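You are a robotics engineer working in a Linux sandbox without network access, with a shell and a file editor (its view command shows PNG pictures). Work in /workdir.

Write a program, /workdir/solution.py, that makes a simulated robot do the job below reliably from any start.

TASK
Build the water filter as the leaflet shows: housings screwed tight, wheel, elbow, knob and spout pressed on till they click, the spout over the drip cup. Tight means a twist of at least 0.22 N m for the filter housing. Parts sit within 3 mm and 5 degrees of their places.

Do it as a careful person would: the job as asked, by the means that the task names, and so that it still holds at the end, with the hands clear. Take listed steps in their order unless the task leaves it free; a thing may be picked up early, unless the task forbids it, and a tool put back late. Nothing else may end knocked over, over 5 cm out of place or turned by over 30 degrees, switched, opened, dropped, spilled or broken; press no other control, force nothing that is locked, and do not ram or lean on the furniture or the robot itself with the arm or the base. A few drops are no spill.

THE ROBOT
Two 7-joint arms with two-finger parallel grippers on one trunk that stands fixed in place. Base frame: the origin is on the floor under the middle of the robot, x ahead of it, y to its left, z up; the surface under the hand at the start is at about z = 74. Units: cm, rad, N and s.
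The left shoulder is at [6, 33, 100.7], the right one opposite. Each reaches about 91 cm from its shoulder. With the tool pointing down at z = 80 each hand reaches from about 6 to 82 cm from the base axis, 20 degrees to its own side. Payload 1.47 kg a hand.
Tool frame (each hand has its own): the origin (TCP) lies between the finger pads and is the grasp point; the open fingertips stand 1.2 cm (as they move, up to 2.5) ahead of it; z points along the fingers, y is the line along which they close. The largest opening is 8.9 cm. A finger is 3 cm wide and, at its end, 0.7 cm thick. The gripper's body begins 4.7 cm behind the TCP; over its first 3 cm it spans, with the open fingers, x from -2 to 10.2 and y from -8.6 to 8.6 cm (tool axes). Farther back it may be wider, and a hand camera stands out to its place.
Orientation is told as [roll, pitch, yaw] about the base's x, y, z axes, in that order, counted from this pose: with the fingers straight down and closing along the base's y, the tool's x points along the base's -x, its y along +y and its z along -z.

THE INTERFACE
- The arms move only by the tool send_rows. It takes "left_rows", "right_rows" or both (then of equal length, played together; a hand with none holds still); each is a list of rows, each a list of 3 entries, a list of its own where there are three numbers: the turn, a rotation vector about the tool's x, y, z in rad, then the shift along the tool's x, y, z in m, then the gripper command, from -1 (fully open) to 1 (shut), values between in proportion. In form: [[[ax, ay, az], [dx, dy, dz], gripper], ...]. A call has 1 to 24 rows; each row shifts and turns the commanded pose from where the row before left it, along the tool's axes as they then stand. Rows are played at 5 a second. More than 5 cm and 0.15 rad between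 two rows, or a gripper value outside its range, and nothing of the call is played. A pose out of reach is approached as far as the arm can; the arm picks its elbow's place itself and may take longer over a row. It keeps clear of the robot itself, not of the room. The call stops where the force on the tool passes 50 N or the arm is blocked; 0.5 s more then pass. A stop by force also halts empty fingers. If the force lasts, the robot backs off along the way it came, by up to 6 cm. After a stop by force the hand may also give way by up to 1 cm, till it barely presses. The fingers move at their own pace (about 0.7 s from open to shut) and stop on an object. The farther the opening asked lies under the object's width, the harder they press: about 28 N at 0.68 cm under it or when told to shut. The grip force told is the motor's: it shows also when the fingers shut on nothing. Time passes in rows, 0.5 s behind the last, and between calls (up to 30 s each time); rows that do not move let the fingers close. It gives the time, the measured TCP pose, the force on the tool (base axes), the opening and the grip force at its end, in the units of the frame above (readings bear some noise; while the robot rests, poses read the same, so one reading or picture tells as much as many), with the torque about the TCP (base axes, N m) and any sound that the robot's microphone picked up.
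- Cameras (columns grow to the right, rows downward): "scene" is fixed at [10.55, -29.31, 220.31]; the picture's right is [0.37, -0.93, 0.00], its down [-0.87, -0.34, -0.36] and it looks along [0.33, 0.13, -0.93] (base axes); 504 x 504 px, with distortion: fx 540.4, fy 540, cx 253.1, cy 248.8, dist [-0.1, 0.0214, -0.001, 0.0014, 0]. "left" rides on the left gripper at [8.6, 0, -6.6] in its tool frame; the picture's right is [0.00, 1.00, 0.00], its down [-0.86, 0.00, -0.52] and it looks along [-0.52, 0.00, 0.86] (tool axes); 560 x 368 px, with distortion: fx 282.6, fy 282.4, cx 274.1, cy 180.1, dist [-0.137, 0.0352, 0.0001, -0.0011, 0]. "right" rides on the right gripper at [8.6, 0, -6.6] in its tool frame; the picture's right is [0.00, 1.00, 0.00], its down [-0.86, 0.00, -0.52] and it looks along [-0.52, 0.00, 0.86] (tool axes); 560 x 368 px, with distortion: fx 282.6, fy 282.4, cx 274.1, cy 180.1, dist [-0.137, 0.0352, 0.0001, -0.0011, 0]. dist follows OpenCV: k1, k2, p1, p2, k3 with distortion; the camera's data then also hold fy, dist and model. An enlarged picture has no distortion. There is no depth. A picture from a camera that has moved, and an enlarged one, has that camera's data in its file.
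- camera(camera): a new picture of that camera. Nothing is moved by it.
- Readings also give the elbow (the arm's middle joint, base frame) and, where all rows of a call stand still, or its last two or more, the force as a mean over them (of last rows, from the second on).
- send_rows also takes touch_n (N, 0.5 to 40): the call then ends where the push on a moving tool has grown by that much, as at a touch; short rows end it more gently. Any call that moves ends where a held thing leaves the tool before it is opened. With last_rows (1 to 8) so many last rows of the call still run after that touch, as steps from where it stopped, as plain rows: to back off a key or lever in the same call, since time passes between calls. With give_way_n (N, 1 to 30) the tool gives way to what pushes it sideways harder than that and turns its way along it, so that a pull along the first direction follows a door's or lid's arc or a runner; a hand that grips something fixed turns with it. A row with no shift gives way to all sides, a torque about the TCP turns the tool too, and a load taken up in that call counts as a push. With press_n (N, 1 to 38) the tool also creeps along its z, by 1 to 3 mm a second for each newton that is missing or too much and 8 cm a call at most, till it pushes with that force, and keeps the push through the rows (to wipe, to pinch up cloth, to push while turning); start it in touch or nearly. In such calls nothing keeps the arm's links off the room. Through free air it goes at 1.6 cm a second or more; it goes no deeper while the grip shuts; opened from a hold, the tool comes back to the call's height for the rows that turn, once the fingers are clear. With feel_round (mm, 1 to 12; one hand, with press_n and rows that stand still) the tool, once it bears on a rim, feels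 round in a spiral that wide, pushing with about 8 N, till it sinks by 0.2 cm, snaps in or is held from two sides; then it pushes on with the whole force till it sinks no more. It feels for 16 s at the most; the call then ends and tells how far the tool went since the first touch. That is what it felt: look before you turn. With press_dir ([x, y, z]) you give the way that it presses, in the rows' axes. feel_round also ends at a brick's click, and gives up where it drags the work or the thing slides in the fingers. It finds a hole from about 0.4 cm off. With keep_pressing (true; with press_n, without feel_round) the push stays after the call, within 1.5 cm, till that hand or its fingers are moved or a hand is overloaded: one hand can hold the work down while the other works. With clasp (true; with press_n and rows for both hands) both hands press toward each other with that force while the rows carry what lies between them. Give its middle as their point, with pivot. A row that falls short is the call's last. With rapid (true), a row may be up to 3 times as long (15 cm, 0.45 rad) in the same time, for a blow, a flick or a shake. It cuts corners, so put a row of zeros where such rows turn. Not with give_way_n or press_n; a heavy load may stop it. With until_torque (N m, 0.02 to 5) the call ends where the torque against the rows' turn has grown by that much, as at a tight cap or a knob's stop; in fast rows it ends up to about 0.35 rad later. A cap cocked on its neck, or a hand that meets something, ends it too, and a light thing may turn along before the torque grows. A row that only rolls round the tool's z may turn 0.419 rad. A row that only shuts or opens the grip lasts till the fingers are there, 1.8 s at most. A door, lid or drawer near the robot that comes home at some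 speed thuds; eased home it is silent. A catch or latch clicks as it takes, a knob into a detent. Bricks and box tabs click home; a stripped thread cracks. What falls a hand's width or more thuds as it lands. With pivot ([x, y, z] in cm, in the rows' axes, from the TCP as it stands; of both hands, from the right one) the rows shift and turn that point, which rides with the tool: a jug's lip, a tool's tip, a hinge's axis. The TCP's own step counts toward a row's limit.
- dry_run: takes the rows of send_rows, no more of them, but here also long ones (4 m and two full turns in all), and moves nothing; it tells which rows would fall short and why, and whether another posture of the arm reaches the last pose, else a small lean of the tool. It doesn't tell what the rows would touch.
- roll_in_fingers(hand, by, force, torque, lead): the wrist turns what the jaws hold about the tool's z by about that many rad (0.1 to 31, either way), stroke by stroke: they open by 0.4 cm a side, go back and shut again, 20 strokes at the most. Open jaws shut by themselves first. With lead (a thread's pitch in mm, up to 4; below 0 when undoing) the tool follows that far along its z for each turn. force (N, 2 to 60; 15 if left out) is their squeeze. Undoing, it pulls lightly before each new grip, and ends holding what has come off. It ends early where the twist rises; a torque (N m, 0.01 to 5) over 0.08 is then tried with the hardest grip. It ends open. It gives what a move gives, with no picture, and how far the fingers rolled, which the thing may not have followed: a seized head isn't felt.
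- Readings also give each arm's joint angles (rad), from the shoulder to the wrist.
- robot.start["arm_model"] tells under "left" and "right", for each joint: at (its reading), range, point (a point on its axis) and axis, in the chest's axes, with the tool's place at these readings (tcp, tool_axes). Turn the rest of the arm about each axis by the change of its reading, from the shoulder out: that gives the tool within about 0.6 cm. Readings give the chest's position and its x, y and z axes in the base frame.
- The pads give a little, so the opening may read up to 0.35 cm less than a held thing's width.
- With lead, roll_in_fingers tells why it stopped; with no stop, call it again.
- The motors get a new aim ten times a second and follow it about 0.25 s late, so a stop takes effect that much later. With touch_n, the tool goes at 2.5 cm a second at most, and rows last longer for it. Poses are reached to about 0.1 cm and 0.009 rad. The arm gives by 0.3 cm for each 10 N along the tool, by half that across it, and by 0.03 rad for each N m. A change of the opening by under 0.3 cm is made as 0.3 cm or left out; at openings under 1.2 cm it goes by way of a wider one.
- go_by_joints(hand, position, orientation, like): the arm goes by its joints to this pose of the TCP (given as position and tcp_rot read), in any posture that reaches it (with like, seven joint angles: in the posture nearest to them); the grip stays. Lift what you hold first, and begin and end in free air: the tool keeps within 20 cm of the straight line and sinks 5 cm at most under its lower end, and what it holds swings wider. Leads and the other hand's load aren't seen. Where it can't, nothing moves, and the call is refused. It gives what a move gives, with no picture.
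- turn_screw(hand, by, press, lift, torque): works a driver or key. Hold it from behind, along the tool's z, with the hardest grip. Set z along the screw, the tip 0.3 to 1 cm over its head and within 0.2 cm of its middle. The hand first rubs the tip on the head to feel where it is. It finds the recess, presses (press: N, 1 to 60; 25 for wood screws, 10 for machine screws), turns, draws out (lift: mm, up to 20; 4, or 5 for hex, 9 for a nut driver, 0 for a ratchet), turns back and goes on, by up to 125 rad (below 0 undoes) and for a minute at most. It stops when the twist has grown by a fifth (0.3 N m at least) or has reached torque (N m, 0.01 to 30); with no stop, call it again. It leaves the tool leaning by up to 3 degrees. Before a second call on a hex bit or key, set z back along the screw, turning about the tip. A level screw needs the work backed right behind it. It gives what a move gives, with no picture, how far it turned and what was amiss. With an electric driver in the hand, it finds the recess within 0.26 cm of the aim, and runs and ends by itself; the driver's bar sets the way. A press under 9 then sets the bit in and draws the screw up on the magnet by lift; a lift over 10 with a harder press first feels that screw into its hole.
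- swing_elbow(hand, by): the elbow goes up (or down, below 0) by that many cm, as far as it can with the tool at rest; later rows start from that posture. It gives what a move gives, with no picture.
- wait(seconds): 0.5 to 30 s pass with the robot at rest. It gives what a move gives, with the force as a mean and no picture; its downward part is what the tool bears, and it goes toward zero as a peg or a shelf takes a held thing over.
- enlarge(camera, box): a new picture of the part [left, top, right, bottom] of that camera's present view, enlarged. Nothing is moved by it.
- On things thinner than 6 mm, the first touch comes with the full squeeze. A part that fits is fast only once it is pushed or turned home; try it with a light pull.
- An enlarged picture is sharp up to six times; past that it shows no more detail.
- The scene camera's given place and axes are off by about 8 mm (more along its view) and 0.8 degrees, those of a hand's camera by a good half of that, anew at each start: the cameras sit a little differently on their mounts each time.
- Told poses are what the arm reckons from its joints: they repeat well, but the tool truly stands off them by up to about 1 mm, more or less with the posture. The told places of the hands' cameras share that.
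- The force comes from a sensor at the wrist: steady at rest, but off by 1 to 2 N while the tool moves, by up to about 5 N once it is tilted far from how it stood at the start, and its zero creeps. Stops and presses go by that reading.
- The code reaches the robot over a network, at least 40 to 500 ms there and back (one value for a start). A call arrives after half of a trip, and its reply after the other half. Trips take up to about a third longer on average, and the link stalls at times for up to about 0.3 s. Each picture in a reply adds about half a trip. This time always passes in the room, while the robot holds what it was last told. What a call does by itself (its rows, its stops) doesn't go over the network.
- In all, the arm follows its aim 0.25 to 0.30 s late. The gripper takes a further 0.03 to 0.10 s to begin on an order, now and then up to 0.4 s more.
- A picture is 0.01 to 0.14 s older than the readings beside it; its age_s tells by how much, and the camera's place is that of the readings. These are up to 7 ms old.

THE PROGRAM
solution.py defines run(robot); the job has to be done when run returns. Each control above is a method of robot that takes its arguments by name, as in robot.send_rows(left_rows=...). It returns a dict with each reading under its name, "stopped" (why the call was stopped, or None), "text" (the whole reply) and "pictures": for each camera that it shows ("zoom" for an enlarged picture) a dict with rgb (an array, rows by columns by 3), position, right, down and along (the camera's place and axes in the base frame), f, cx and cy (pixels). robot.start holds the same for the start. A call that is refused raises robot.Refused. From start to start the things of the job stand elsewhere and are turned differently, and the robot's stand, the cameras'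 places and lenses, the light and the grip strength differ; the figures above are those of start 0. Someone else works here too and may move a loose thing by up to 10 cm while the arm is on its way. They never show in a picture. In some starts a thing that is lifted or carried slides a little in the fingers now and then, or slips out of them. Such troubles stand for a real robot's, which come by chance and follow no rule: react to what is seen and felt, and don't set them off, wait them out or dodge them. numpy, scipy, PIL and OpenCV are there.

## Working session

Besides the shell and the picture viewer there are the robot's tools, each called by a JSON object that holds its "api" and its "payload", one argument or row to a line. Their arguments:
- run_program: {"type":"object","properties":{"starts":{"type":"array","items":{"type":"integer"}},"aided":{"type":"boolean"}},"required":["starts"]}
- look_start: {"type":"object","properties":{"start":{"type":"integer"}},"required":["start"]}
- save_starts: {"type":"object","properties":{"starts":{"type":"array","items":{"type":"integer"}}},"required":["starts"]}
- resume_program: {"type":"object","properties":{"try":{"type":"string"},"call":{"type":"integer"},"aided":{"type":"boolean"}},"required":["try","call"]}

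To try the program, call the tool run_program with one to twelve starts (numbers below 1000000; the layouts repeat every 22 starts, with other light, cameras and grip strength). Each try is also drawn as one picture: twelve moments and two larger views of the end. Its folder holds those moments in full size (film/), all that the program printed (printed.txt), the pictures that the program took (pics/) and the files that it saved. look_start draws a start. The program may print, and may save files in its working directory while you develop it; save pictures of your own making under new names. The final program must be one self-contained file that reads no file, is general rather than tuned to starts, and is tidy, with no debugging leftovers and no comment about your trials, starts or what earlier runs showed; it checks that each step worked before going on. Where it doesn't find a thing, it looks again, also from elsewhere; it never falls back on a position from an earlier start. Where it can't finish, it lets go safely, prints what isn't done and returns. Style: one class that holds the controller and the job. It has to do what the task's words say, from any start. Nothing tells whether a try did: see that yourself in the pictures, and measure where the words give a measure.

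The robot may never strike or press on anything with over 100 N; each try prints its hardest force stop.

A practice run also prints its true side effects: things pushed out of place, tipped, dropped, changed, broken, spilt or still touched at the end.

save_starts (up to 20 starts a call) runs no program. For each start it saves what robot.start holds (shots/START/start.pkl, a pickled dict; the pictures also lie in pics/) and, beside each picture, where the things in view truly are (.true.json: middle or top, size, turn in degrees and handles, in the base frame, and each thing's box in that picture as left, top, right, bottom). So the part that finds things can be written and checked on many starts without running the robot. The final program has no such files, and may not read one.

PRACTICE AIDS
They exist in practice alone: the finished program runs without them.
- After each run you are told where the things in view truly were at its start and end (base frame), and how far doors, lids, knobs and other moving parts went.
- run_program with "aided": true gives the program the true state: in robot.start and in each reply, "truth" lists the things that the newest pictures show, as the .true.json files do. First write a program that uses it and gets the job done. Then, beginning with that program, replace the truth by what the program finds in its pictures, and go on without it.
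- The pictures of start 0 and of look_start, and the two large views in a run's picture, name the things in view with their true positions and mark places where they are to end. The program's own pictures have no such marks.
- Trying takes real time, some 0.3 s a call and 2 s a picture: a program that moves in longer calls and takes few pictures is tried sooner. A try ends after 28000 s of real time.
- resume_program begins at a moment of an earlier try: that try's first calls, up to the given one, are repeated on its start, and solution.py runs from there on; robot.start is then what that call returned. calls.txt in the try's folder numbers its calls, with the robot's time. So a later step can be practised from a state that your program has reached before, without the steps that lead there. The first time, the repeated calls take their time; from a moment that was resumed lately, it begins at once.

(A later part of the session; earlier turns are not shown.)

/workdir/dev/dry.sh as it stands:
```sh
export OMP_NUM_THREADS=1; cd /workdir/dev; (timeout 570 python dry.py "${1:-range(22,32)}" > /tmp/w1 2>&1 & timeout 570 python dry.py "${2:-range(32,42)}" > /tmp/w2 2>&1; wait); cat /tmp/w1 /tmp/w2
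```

```bash
cd /workdir && ls && wc -l src/* dev/* && cat mk.sh dry.sh
```

```text
__pycache__
ck
dev
lst.py
mk.sh
mk0.sh
pics
runs
shots
solution.py
src
src_old
start0
v
w
     227 src/a_geometry.py
     169 src/b_parts.py
     530 src/c_vision.py
     302 src/d_planning.py
     157 src/e_robot.py
     227 src/f_finding.py
     165 src/g_handling.py
     249 src/h_job.py
      16 dev/a.txt
       1 dev/b.sh
      39 dev/ba.pkl
      57 dev/ba.py
      36 dev/ba2.pkl
      58 dev/base0.py
      64 dev/cal.pkl
      36 dev/cal16r.pkl
      37 dev/cal16r2.pkl
      12 dev/cam.py
   13872 dev/colours.pkl
      96 dev/dbg.py
     254 dev/det.pkl
      43 dev/deta.pkl
      47 dev/detb.pkl
      33 dev/dry.py
       1 dev/dry.sh
      15 dev/e1.py
      20 dev/e2.py
      29 dev/e3.py
      30 dev/e4.py
       4 dev/ed.py
       0 dev/ground.pkl
      37 dev/kin.py
      50 dev/lib.py
       8 dev/m1.py
      17 dev/m2.py
       7 dev/m2b.py
      27 dev/m3.py
      36 dev/m4.py
      46 dev/meas.py
      18 dev/mkworld.py
      15 dev/mont.py
       1 dev/o.sh
      18 dev/off.py
      30 dev/ov.py
      12 dev/pv.py
       4 dev/s1.py
       8 dev/s2.py
      10 dev/t1.py
      15 dev/t10.py
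      12 dev/t11.py
      14 dev/t12.py
      18 dev/t13.py
      14 dev/t14.py
      17 dev/t15.py
      18 dev/t16.py
       8 dev/t17.py
      16 dev/t18.py
      39 dev/t19.py
      12 dev/t2.py
      13 dev/t20.py
      18 dev/t21.py
      11 dev/t22.py
      14 dev/t3.py
      30 dev/t4.py
       9 dev/t5.py
      21 dev/t6.py
      11 dev/t7.py
      18 dev/t8.py
       7 dev/t9.py
      20 dev/why.py
       1 dev/x0.py
      13 dev/x1.py
      44 dev/x2.py
      16 dev/x3.py
      33 dev/xl.py
   17632 total
cat src/[a-h]_*.py dev/dbg.py $1 > solution.py; python -m py_compile solution.pycat: dry.sh: No such file or directory
```

```bash
cd /workdir && cat src/a_geometry.py src/b_parts.py
```

```text
"""Builds the water filter kit as its leaflet shows, with two arms and their hand cameras.

Lengths are in cm, angles in rad, forces in N. A pose is a 4 x 4 matrix. A part's own frame has
its origin under the part and z along its axis.
"""
import re
from collections import namedtuple
from contextlib import suppress
from functools import cache
from itertools import product
from types import SimpleNamespace

import cv2
import numpy as np
from scipy.spatial.transform import Rotation

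X, Y, Z = np.eye(3)
TABLE, TABLE_FRONT = 74.0, 30.0
HANDS = ("left", "right")
FINGERS_DOWN = np.diag([-1.0, 1.0, -1.0])
WIDEST = 8.88
CROSSING = 20
STILL = (np.zeros(3), np.zeros(3))
EIGHTHS = np.arange(8) * np.pi / 4


# ---------------------------------------------------------------- poses

def unit(v):
    return v / np.maximum(np.linalg.norm(v, axis=-1, keepdims=True), 1e-9)


def turn(vector):
    return cv2.Rodrigues(np.array(vector, float))[0]


def turn_vector(matrix):
    return Rotation.from_matrix(matrix).as_rotvec()


def pose(place=(0, 0, 0), axes=np.eye(3)):
    result = np.eye(4)
    result[:3, :3], result[:3, 3] = axes, place
    return result


def yawed(place, yaw):
    return pose(place, turn(Z * yaw))


def turns_of(count):
    """A full turn about z, in so many even steps."""
    return np.array([yawed((0, 0, 0), 2 * np.pi * index / count) for index in range(count)])


def is_upright(frame):
    return frame[2, 2] > 0.98


def twisted(twist):
    return pose(twist[:3], turn(twist[3:]))


def inverse(frame):
    return pose(-frame[:3, 3] @ frame[:3, :3], frame[:3, :3].T)


def carry(frame, points):
    return np.asarray(points, float) @ frame[:3, :3].T + frame[:3, 3]


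def shifted(frame, shift):
    return pose(shift) @ frame


def axes_along(z, y_hint=Y):
    """Right-handed axes with the given z, and y as near to the hint as it can be."""
    z = unit(np.array(z, float))
    x = np.cross(y_hint, z)
    x = unit(x if np.linalg.norm(x) > 1e-6 else np.cross(Z, z) + np.cross(X, z))
    return np.column_stack([x, np.cross(z, x), z])


def heading(vector):
    return np.arctan2(vector[1], vector[0])


def angle_between(a, b):
    return np.arccos(np.clip(unit(np.array(a, float)) @ unit(np.array(b, float)), -1, 1))


# ---------------------------------------------------------------- shapes

Solid = namedtuple("Solid", "frame half bore is_round has_rims")


def tube(low, high, radius, bore=0.0, at=(0, 0, 0), along=Z, has_rims=True):
    axes = axes_along(along)
    return Solid(pose(np.array(at) + axes[:, 2] * (low + high) / 2, axes),
                 np.array([radius, radius, (high - low) / 2]), bore, True, has_rims)


def box(low, high, frame=np.eye(4), has_rims=True):
    low, high = np.array(low, float), np.array(high, float)
    return Solid(frame @ pose((low + high) / 2), (high - low) / 2, 0.0, False, has_rims)


def shape_of(solids):
    """Packs solids into arrays."""
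    frames, half, bore, is_round, _ = (np.array(column) for column in zip(*solids))
    return SimpleNamespace(solids=solids, frames=frames, half=half, bore=bore, is_round=is_round, creases={})


def creases(shape, spacing):
    """Points and tangents along a shape's rims and corners."""
    points, tangents = [], []
    for frame, half, bore, is_round, _ in (solid for solid in shape.solids if solid.has_rims):
        if is_round:
            for radius in filter(None, (half[0], bore)):
                a = np.linspace(0, 2 * np.pi, max(12, int(2 * np.pi * radius / spacing)), False)
                for z in (-half[2], half[2]):
                    points.append(carry(frame, np.c_[radius * np.cos(a), radius * np.sin(a), z + 0 * a]))
                    tangents.append(np.c_[-np.sin(a), np.cos(a), 0 * a] @ frame[:3, :3].T)
            continue
        for axis in range(3):
            steps = np.arange(0.3 - half[axis], half[axis] - 0.2, spacing * 2)
            for signs in ((1, 1), (1, -1), (-1, 1), (-1, -1)):
                line = np.tile(np.insert(signs, axis, 0) * half, (len(steps), 1))
                line[:, axis] = steps
                points.append(carry(frame, line))
                tangents.append(np.tile(frame[:3, axis], (len(steps), 1)))
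    return np.vstack(points), np.vstack(tangents)


def limbs(shape, eye, spacing):
    """Points and tangents along the lines where round solids turn away from the eye."""
    points, tangents = [np.empty((0, 3))], [np.empty((0, 3))]
    for frame, half, _, is_round, _ in shape.solids:
        local = (eye - frame[:3, 3]) @ frame[:3, :3]
        distance = np.hypot(local[0], local[1])
        z = np.arange(0.12 - half[2], half[2] - 0.1, spacing)
        if is_round and distance > 1.2 * half[0]:
            for side in (-1, 1):
                a = heading(local) + side * np.arccos(half[0] / distance)
                points.append(carry(frame, np.c_[half[0] * np.cos(a) + 0 * z, half[0] * np.sin(a) + 0 * z, z]))
                tangents.append(np.tile(frame[:3, 2], (len(z), 1)))
    return np.vstack(points), np.vstack(tangents)


def hidden(shape, points, eye, grow=-0.03):
    """Which points the shape hides from the eye; all in the shape's frame."""
    axes, middles = shape.frames[:, :3, :3], shape.frames[:, None, :3, 3]
    start = (points - middles) @ axes
    way = (eye - points) @ axes + 1e-12
    half = shape.half[:, None] + grow
    first, second = (-half - start) / way, (half - start) / way
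    near = np.minimum(first, second).max(-1).clip(0)
    far = np.maximum(first, second).min(-1).clip(None, 1)
    a = (way[..., :2] ** 2).sum(-1)
    b = (way * start)[..., :2].sum(-1)
    c = (start[..., :2] ** 2).sum(-1)

    def within(radius):
        root = np.sqrt((b * b - a * (c - radius ** 2)).clip(0))
        return (-b - root) / a, (root - b) / a

    enter, leave = within(half[..., 0])
    is_round = shape.is_round[:, None]
    near, far = np.where(is_round, np.maximum(near, enter), near), np.where(is_round, np.minimum(far, leave), far)
    enter, leave = within(shape.bore[:, None] - grow)
    through_bore = (shape.bore[:, None] > 0) & (enter <= near) & (far <= leave)
    return ((near < far) & ~through_bore).any(0)


def distance_to(shape, points):
    """Signed distance from each point to the shape."""
    local = np.abs((points - shape.frames[:, None, :3, 3]) @ shape.frames[:, :3, :3])
    beyond = local - shape.half[:, None]
    radial = np.hypot(local[..., 0], local[..., 1])
    radial = np.maximum(radial - shape.half[:, None, 0], np.where(shape.bore > 0, shape.bore, -1e3)[:, None] - radial)
    beyond[shape.is_round, :, 0] = radial[shape.is_round]
    beyond[shape.is_round, :, 1] = -1e3
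    return (np.linalg.norm(beyond.clip(0), axis=-1) + beyond.max(-1).clip(None, 0)).min(0)


def skin(shape, spacing):
    """Points spread over a shape's outside."""
    points = []
    for frame, half, bore, is_round, _ in shape.solids:
        x, y, z = (np.linspace(-h, h, int(2 * h / spacing) + 2) for h in half)
        if is_round:
            radii = np.linspace(half[0], bore, int((half[0] - bore) / spacing) + 2)
            rings = [(half[0], level) for level in z] + [(r, level) for r in radii[1:] for level in z[[0, -1]]]
            for radius, level in rings:
                a = np.linspace(0, 2 * np.pi, int(2 * np.pi * radius / spacing) + 1, False)
                points.append(carry(frame, np.c_[radius * np.cos(a), radius * np.sin(a), level + 0 * a]))
        else:
            grid = np.stack(np.meshgrid(x, y, z), -1).reshape(-1, 3)
            points.append(carry(frame, grid[(np.abs(grid) > np.array(half) - 1e-6).any(1)]))
    return np.vstack(points)


def fingertip(gap):
    """How far the fingertips stand ahead of the TCP; they swing on an arc."""
    return np.sqrt(5.5 ** 2 - (gap / 2 - 0.9) ** 2) - 3.0


def fingers(gap):
    """The solids of both fingers and their links, in the tool's frame."""
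    tip, pad = fingertip(gap), gap / 2
    return [solid for side in (np.eye(4), yawed((0, 0, 0), np.pi)) for solid in (
        box((-1.55, pad, tip - 1.2), (1.55, pad + 0.7, tip), side),
        box((-1.55, pad, tip - 4.3), (1.55, pad + 1.3, tip - 1.2), side),
        box((-1.3, pad, tip - 5.2), (1.3, pad + 2.0, tip - 4.0), side),
        box((-1.3, pad, tip - 6.4), (1.3, pad + 3.6, tip - 5.2), side),
        box((-0.8, pad, tip - 9.5), (0.8, 5.8 + 0.33 * gap, tip - 6.4), side))]


HAND_BODY = [box((-2.4, -5.3, -8), (2.4, 5.3, -4.7)), box((-3.6, -5.3, -15), (3.6, 5.3, -8)),
             box((-5.7, -2.2, -12.2), (-3, 2.2, -8.2)), box((7.3, -1.5, -10.3), (11.2, 1.5, -6.5)),
             box((3, -0.6, -13), (8, 0.6, -9)), tube(-19, -15, 5.4)]
BODY_POINTS = skin(shape_of(HAND_BODY), 1.3)


@cache
def hand_points(gap):
    return np.vstack([skin(shape_of(fingers(gap)), 0.7), BODY_POINTS])


# ---------------------------------------------------------------- the kit

COLOURS = {  # brightness, warmth and greenness beside the table's wood: means, then spreads
    "wood": ((-0.1, 0.03, 0.0), (0.7, 0.17, 0.06)), "white": ((0.4, -0.5, -0.04), (0.35, 0.18, 0.06)),
    "grey": ((-0.3, -0.6, -0.05), (0.35, 0.15, 0.06)), "black": ((-0.75, -0.53, -0.06), (0.45, 0.18, 0.06)),
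    "glass": ((0.05, -0.72, -0.03), (0.3, 0.18, 0.06)), "chrome": ((0.1, -0.48, -0.04), (0.7, 0.22, 0.07)),
    "blue": ((-0.4, -1.42, -0.1), (0.5, 0.35, 0.12)), "red": ((-0.25, 0.4, -0.36), (0.5, 0.3, 0.14)),
    "orange": ((-0.25, 0.48, -0.1), (0.5, 0.2, 0.07)), "yellow": ((0.0, 0.65, 0.3), (0.5, 0.35, 0.14)),
    "green": ((-0.5, -0.8, 0.45), (0.5, 0.35, 0.2))}
UPRIGHT, SIDE, OTHER_SIDE, OVER = (0, 0, 0), (0, 90, 0), (0, -90, 0), (0, 180, 0)


def hold(width, span, floors, spins=(0.0,), at=(0, 0, 0), turned=(0, 0, 0), cost=0.0):
    """A line that the jaws can close on: its width, its span, and the floors the fingers may reach down to."""
    return SimpleNamespace(width=width, span=span, floors=floors, spins=spins, cost=cost,
                           frame=pose(at, turn(np.radians(turned))))


def grasps_of(shape, holds):
    """The tool poses in which a shape can be gripped, the best first."""
    grasps = []
    for hold, lean, back in product(holds, np.radians(np.arange(-90, 91, 15)), (0, 0.75, 1.5)):
        side, tip, axes = 1 if lean >= 0 else -1, fingertip(hold.width), turn(Y * lean) @ FINGERS_DOWN
        for (rank, floor), spin in product(enumerate(hold.floors), hold.spins):
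            corner = np.array([side * (1.55 * np.cos(2 * lean) + back), 0, floor])
            tool = pose(corner - axes @ [-1.55 * side, 0, tip], axes)
            x, _, z = carry(inverse(tool), np.outer(np.linspace(*hold.span, 20), Z)).T
            covered = np.mean((np.abs(x) < 1.3) & (z < tip) & (z > tip - 4.3))
            tool = hold.frame @ yawed((0, 0, 0), spin) @ tool
            if covered > 0.45 and distance_to(shape, carry(tool, hand_points(hold.width + 0.3)[::2])).min() > 0:
                cost = hold.cost + 0.5 * rank + 1.5 * abs(lean) + 0.3 * (side < 0) + 0.5 * back + 2 * (1 - covered)
                grasps.append(SimpleNamespace(tool=tool, width=hold.width, lean=angle_between(tool[:3, 2], -Z), cost=cost))
    return sorted(grasps, key=lambda grasp: grasp.cost)


def kind(name, holds=(), symmetry=24, rests=(UPRIGHT,), raised=(), reversible=False, **solids):
    """A kind of thing, with its solids by colour.

    rests are the turns that it may lie in on the table, raised the heights at which it may stand on a holder,
    twins the moves after which it looks the same.
    """
    shape = shape_of([solid for group in solids.values() for solid in group])
    coats = [skin(shape_of(group), 0.2) for group in solids.values()]
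    tints = np.repeat([list(COLOURS).index(colour) for colour in solids], [len(coat) for coat in coats])
    order = np.random.default_rng(0).permutation(len(tints))
    shape.skin, shape.tints = np.vstack(coats)[order], tints[order]
    rests = [pose(-Z * (shape.skin @ tilt[2]).min() * (tilt[2, 2] < 1), tilt) for tilt in map(turn, np.radians(rests))]
    flips = [np.eye(4), pose(Z * shape.skin[:, 2].max(), turn(Y * np.pi))][:1 + reversible]
    return SimpleNamespace(name=name, solids=solids, shape=shape, middle=shape.skin.mean(0), symmetry=symmetry, rests=rests,
                           raised=[pose(Z * height) for height in raised], grasps=grasps_of(shape, holds),
                           twins=np.vstack([flip @ turns_of(symmetry) for flip in flips]))


def place_to_press(symmetry):
    """A kind of thing whose grasps set the lower edge of the shut fingertips on it."""
    place = kind("place to press on", symmetry=symmetry, grey=[tube(0, 0.1, 0.1)])
    for lean in np.radians((0, 15, -15, 30, -30, 50)):
        axes = turn(Y * lean) @ FINGERS_DOWN
        tool = pose(-axes @ (-1.55 * np.sign(lean), 0, fingertip(0)), axes)
        place.grasps.append(SimpleNamespace(tool=tool, width=0.0, lean=abs(lean), cost=4 * abs(lean)))
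    return place


def bend(middle, radius, first, last, thickness):
    """A pipe's bend in the y-z plane, as short tubes."""
    angles = np.linspace(first, last, 5)
    knots = middle + radius * np.c_[0 * angles, np.cos(angles), np.sin(angles)]
    return [tube(0, np.linalg.norm(b - a), thickness, at=a, along=b - a, has_rims=False) for a, b in zip(knots, knots[1:])]


STAGES = [np.array([x, 0.6, 0]) for x in (-10.83, -2.53, 5.77)]
INLET, OUTLET = np.array([-16.22, 0.6, 0]), np.array([13.59, 2.0, 0])
VALVE, HOLDER = np.array([16.02, -2.79, 0]), np.array([13.59, -8.4, 0])

BASE = kind("base", symmetry=1,
            white=[box((-18.02, -4.75, 0.45), (18.02, 4.75, 2.52)), box((-17.7, -4.44, 2.5), (17.7, 4.44, 2.8), has_rims=False),
                   tube(2.8, 4.7, 1.09, 0.6, OUTLET), tube(2.8, 4.32, 0.99, 0.48, INLET),
                   tube(0.3, 1.4, 3.43, 2.96, HOLDER), tube(0.3, 0.7, 2.96, at=HOLDER, has_rims=False),
                   *(tube(2.8, 4.29, 2.24, 1.93, at) for at in STAGES)],
            blue=[tube(2.8, 4.57, 0.61, at=at) for at in STAGES],
            chrome=[tube(2.8, 3.2, 0.86, at=VALVE), tube(3.2, 4.23, 0.4, at=VALVE)])
RING = kind("sealing ring", [hold(0.98, (0.08, 0.5), (0.08,), (0, np.pi), Y * 2.26)], raised=[1.2], reversible=True,
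            red=[tube(0, 0.4, 2.78, 2.32)])
SEDIMENT, CARBON, MINERAL = (
    kind(f"{name} cartridge", [hold(3.56, (4.4, 7), (4.4,)), hold(3.56, (2.4, 5), (2.4,), cost=1.0)], rests=[UPRIGHT, SIDE],
         reversible=True, **{colour: [tube(0, 6.87, 1.78, 0.64)]})
    for name, colour in (("sediment", "white"), ("carbon", "black"), ("mineral", "orange")))
CAP = kind("cartridge cap", [hold(1.38, (1.25, 2.15), (1.25,)), hold(4.32, (0.25, 1), (0.25,), cost=1.0)],
           blue=[tube(0, 0.98, 2.16), tube(0.98, 2.12, 0.68)])
HOUSING = kind("filter housing", [hold(5.5, (7.1, 9.25), (7.1,)), hold(5.38, (3.6, 6.2), (3.6,), cost=1.0),
                                  hold(5.38, (-3.4, -0.8), (-3.4,), turned=OVER, cost=2.0)], rests=[UPRIGHT, SIDE],
               glass=[tube(0, 6.97, 2.69)], white=[tube(6.97, 9.3, 2.75), tube(9.3, 10.72, 0.59)])
BAR = kind("top bar", [hold(2.56, (1.2, 2.75), (1.2,), np.arange(6) * np.pi / 6)], symmetry=2,
           blue=[tube(0, 2.72, 1.3, 0.64), *(solid for side in (-1, 1) for solid in (
               tube(0, 1.12, 1.3, 0.64, X * side * 8.3), box((side * 4.15 - 3.1, -0.79, 0.1), (side * 4.15 + 3.1, 0.79, 1.04))))])
KNOB = kind("knob", [hold(2.34, (0.5, 2.0), (0.5,)), hold(2.34, (-1.5, 0), (-1.5,), turned=OVER, cost=2.0)],
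            rests=[UPRIGHT, SIDE], green=[tube(0, 1.98, 1.17)])
WHEEL = kind("wheel", [hold(3.2, (1.1, 2.1), (1.1, 0.5)), hold(3.2, (-2.05, -1.05), (-2.05, -2.7), turned=OVER, cost=2.0),
                       hold(2.15, (-0.5, 0.5), (-0.7,), at=Z * 1.07, turned=(90, 0, 0), cost=2.5)],
             rests=[UPRIGHT, SIDE, OVER], raised=[1.4], yellow=[tube(0, 1.0, 0.59), tube(1.0, 2.11, 1.61)])
ELBOW = kind("elbow", [hold(1.8, (1.6, 3.5), (1.6,), (np.pi / 2, -np.pi / 2)),
                       hold(3.3, (2.0, 3.35), (1.6, 1.0, 0.4), (0, np.pi), Y * 0.74, cost=0.5),
                       *(hold(3.3, (-0.6, 0.6), (-0.75,), (0, np.pi), (0, 0.74, 2.67), side, 1.5) for side in (SIDE, OTHER_SIDE)),
                       *(hold(3.55, (-0.45, 0.45), (-0.75,), (np.pi / 2, -np.pi / 2), Z * 1.78, side, 2.5) for side in (SIDE, OTHER_SIDE)),
                       *(hold(width, (-0.35, 0.35), (-0.75,), (spin, spin + np.pi), at, side, 3.0) for side in (SIDE, OTHER_SIDE)
                         for width, spin, at in ((1.0, 0, Z * 0.35), (1.46, np.pi / 2, (0, 1.9, 2.67))))],
             symmetry=1, rests=[SIDE, OTHER_SIDE], raised=[1.13],
             grey=[tube(0, 1.27, 0.5), tube(1.27, 3.55, 0.9),
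                   tube(0.6, 2.05, 0.63, at=Z * 2.67, along=Y, has_rims=False),
                   tube(2.05, 2.39, 0.73, at=Z * 2.67, along=Y, has_rims=False)])
COLLAR = kind("spout collar", [hold(3.54, (0.25, 1.3), (0.25,))], chrome=[tube(0, 1.3, 1.75, 1.13), tube(1.3, 1.92, 1.42, 1.13)])
CUP = kind("drip cup", [hold(5.82, (0.9, 2.15), (0.9,))], grey=[tube(0, 2.13, 2.91, 2.6), tube(0, 0.3, 2.6)])
GRID = kind("drip grid", [hold(5.1, (1.7, 2.55), (1.9, 0.5))], chrome=[tube(0, 2.5, 2.54)])
SPOUT = kind("spout", [hold(1.2, (8.5, 11), (9.0,), (np.pi / 2, -np.pi / 2))], symmetry=1, rests=[SIDE, OTHER_SIDE], raised=[0.9],
             chrome=[tube(0, 1.5, 0.6), tube(1.5, 2.0, 1.3), tube(2.0, 9.7, 0.6, has_rims=False),
                     *bend(np.array([0, -3, 9.7]), 3, 0, np.pi / 2, 0.6),
                     tube(3, 7.5, 0.6, at=Z * 12.7, along=-Y, has_rims=False),
                     *bend(np.array([0, -7.5, 9.7]), 3, np.pi / 2, np.pi, 0.6),
                     tube(8.1, 9.7, 0.6, at=Y * -10.5, has_rims=False)])
STAND = kind("spout's stand", symmetry=1, wood=[box((-2.55, -17.8, 0), (2.55, 2.5, 2.4))],
             black=[tube(2.4, 2.41, 0.56, at=Y * -9.7), tube(2.4, 2.41, 0.66, at=Y * -15.2)])
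NEXT_KIT = kind("kit next to the filter's", symmetry=1, wood=[box((-1.7, -4.9, 0), (6.6, 16, 2.4))],
                green=[tube(2.4, 7.7, 0.5, at=Y * y) for y in (0, 6, 12)],
                chrome=[tube(2.4, top, radius, at=(4.7, y, 0), has_rims=False)
                        for top, radius in ((10, 1.3), (14.9, 0.7)) for y in (-3.1, 2.9, 8.9)],
                white=[box((12.6, -8.2, 0), (21.1, -3.8, 8.2)), box((12.5, 0.1, 0), (24.7, 16, 1.5))])
SPOT, STRIP = place_to_press(24), place_to_press(2)
SEARCH_ORDER = [[BAR, RING, CAP, MINERAL, KNOB, WHEEL, HOUSING], [CUP, SEDIMENT, CARBON, GRID, COLLAR], [ELBOW, SPOUT]]


def thing_at(kind, frame, score=1.0, flat=True):
    """A thing as it is known: where it is, how sure that is, and whether it rests on the table or a holder."""
    return SimpleNamespace(kind=kind, frame=frame, score=score, flat=flat)


def among(item, items):
    return any(item is other for other in items)


def seat(kind, at, height, depth, drop=0.0, clicks=False):
    """A part's place on the base, how deep it goes in there, and how far above it the fingers let go."""
    frame = pose(at + Z * height)
    return SimpleNamespace(kind=kind, frame=frame, frames=frame @ turns_of(kind.symmetry), depth=depth, drop=drop, clicks=clicks)


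TIGHT = 0.3
SEATS = [*(seat(RING, at, 2.8, 0.2, drop=1.65) for at in STAGES),
         *(seat(kind, at, 2.8, 1.8) for kind, at in zip((SEDIMENT, CARBON, MINERAL), STAGES)),
         *(seat(CAP, at, 9.0, 0.8) for at in STAGES),
         *(seat(HOUSING, at, 3.3, 7.5, drop=0.6) for at in STAGES),
         seat(BAR, STAGES[1], 12.68, 1.4), seat(KNOB, VALVE, 3.1, 1.2, clicks=True),
         seat(ELBOW, INLET, 3.05, 1.3, clicks=True), seat(WHEEL, STAGES[1], 14.45, 1.0, clicks=True),
         seat(COLLAR, OUTLET, 2.8, 1.95), seat(CUP, HOLDER, 0.77, 0.7), seat(GRID, HOLDER, 1.15, 1.8),
         seat(SPOUT, OUTLET, 3.25, 1.5, clicks=True)]


def built(seats):
    """The base with a part in each of these seats, as one kind of thing."""
    solids = dict(BASE.solids)
    for seat in seats:
        for colour, group in seat.kind.solids.items():
            solids[colour] = solids.get(colour, []) + [solid._replace(frame=seat.frame @ solid.frame) for solid in group]
    return kind("base", symmetry=1, **solids)


def last_seat(kind):
    return [seat for seat in SEATS if seat.kind is kind][-1]
```

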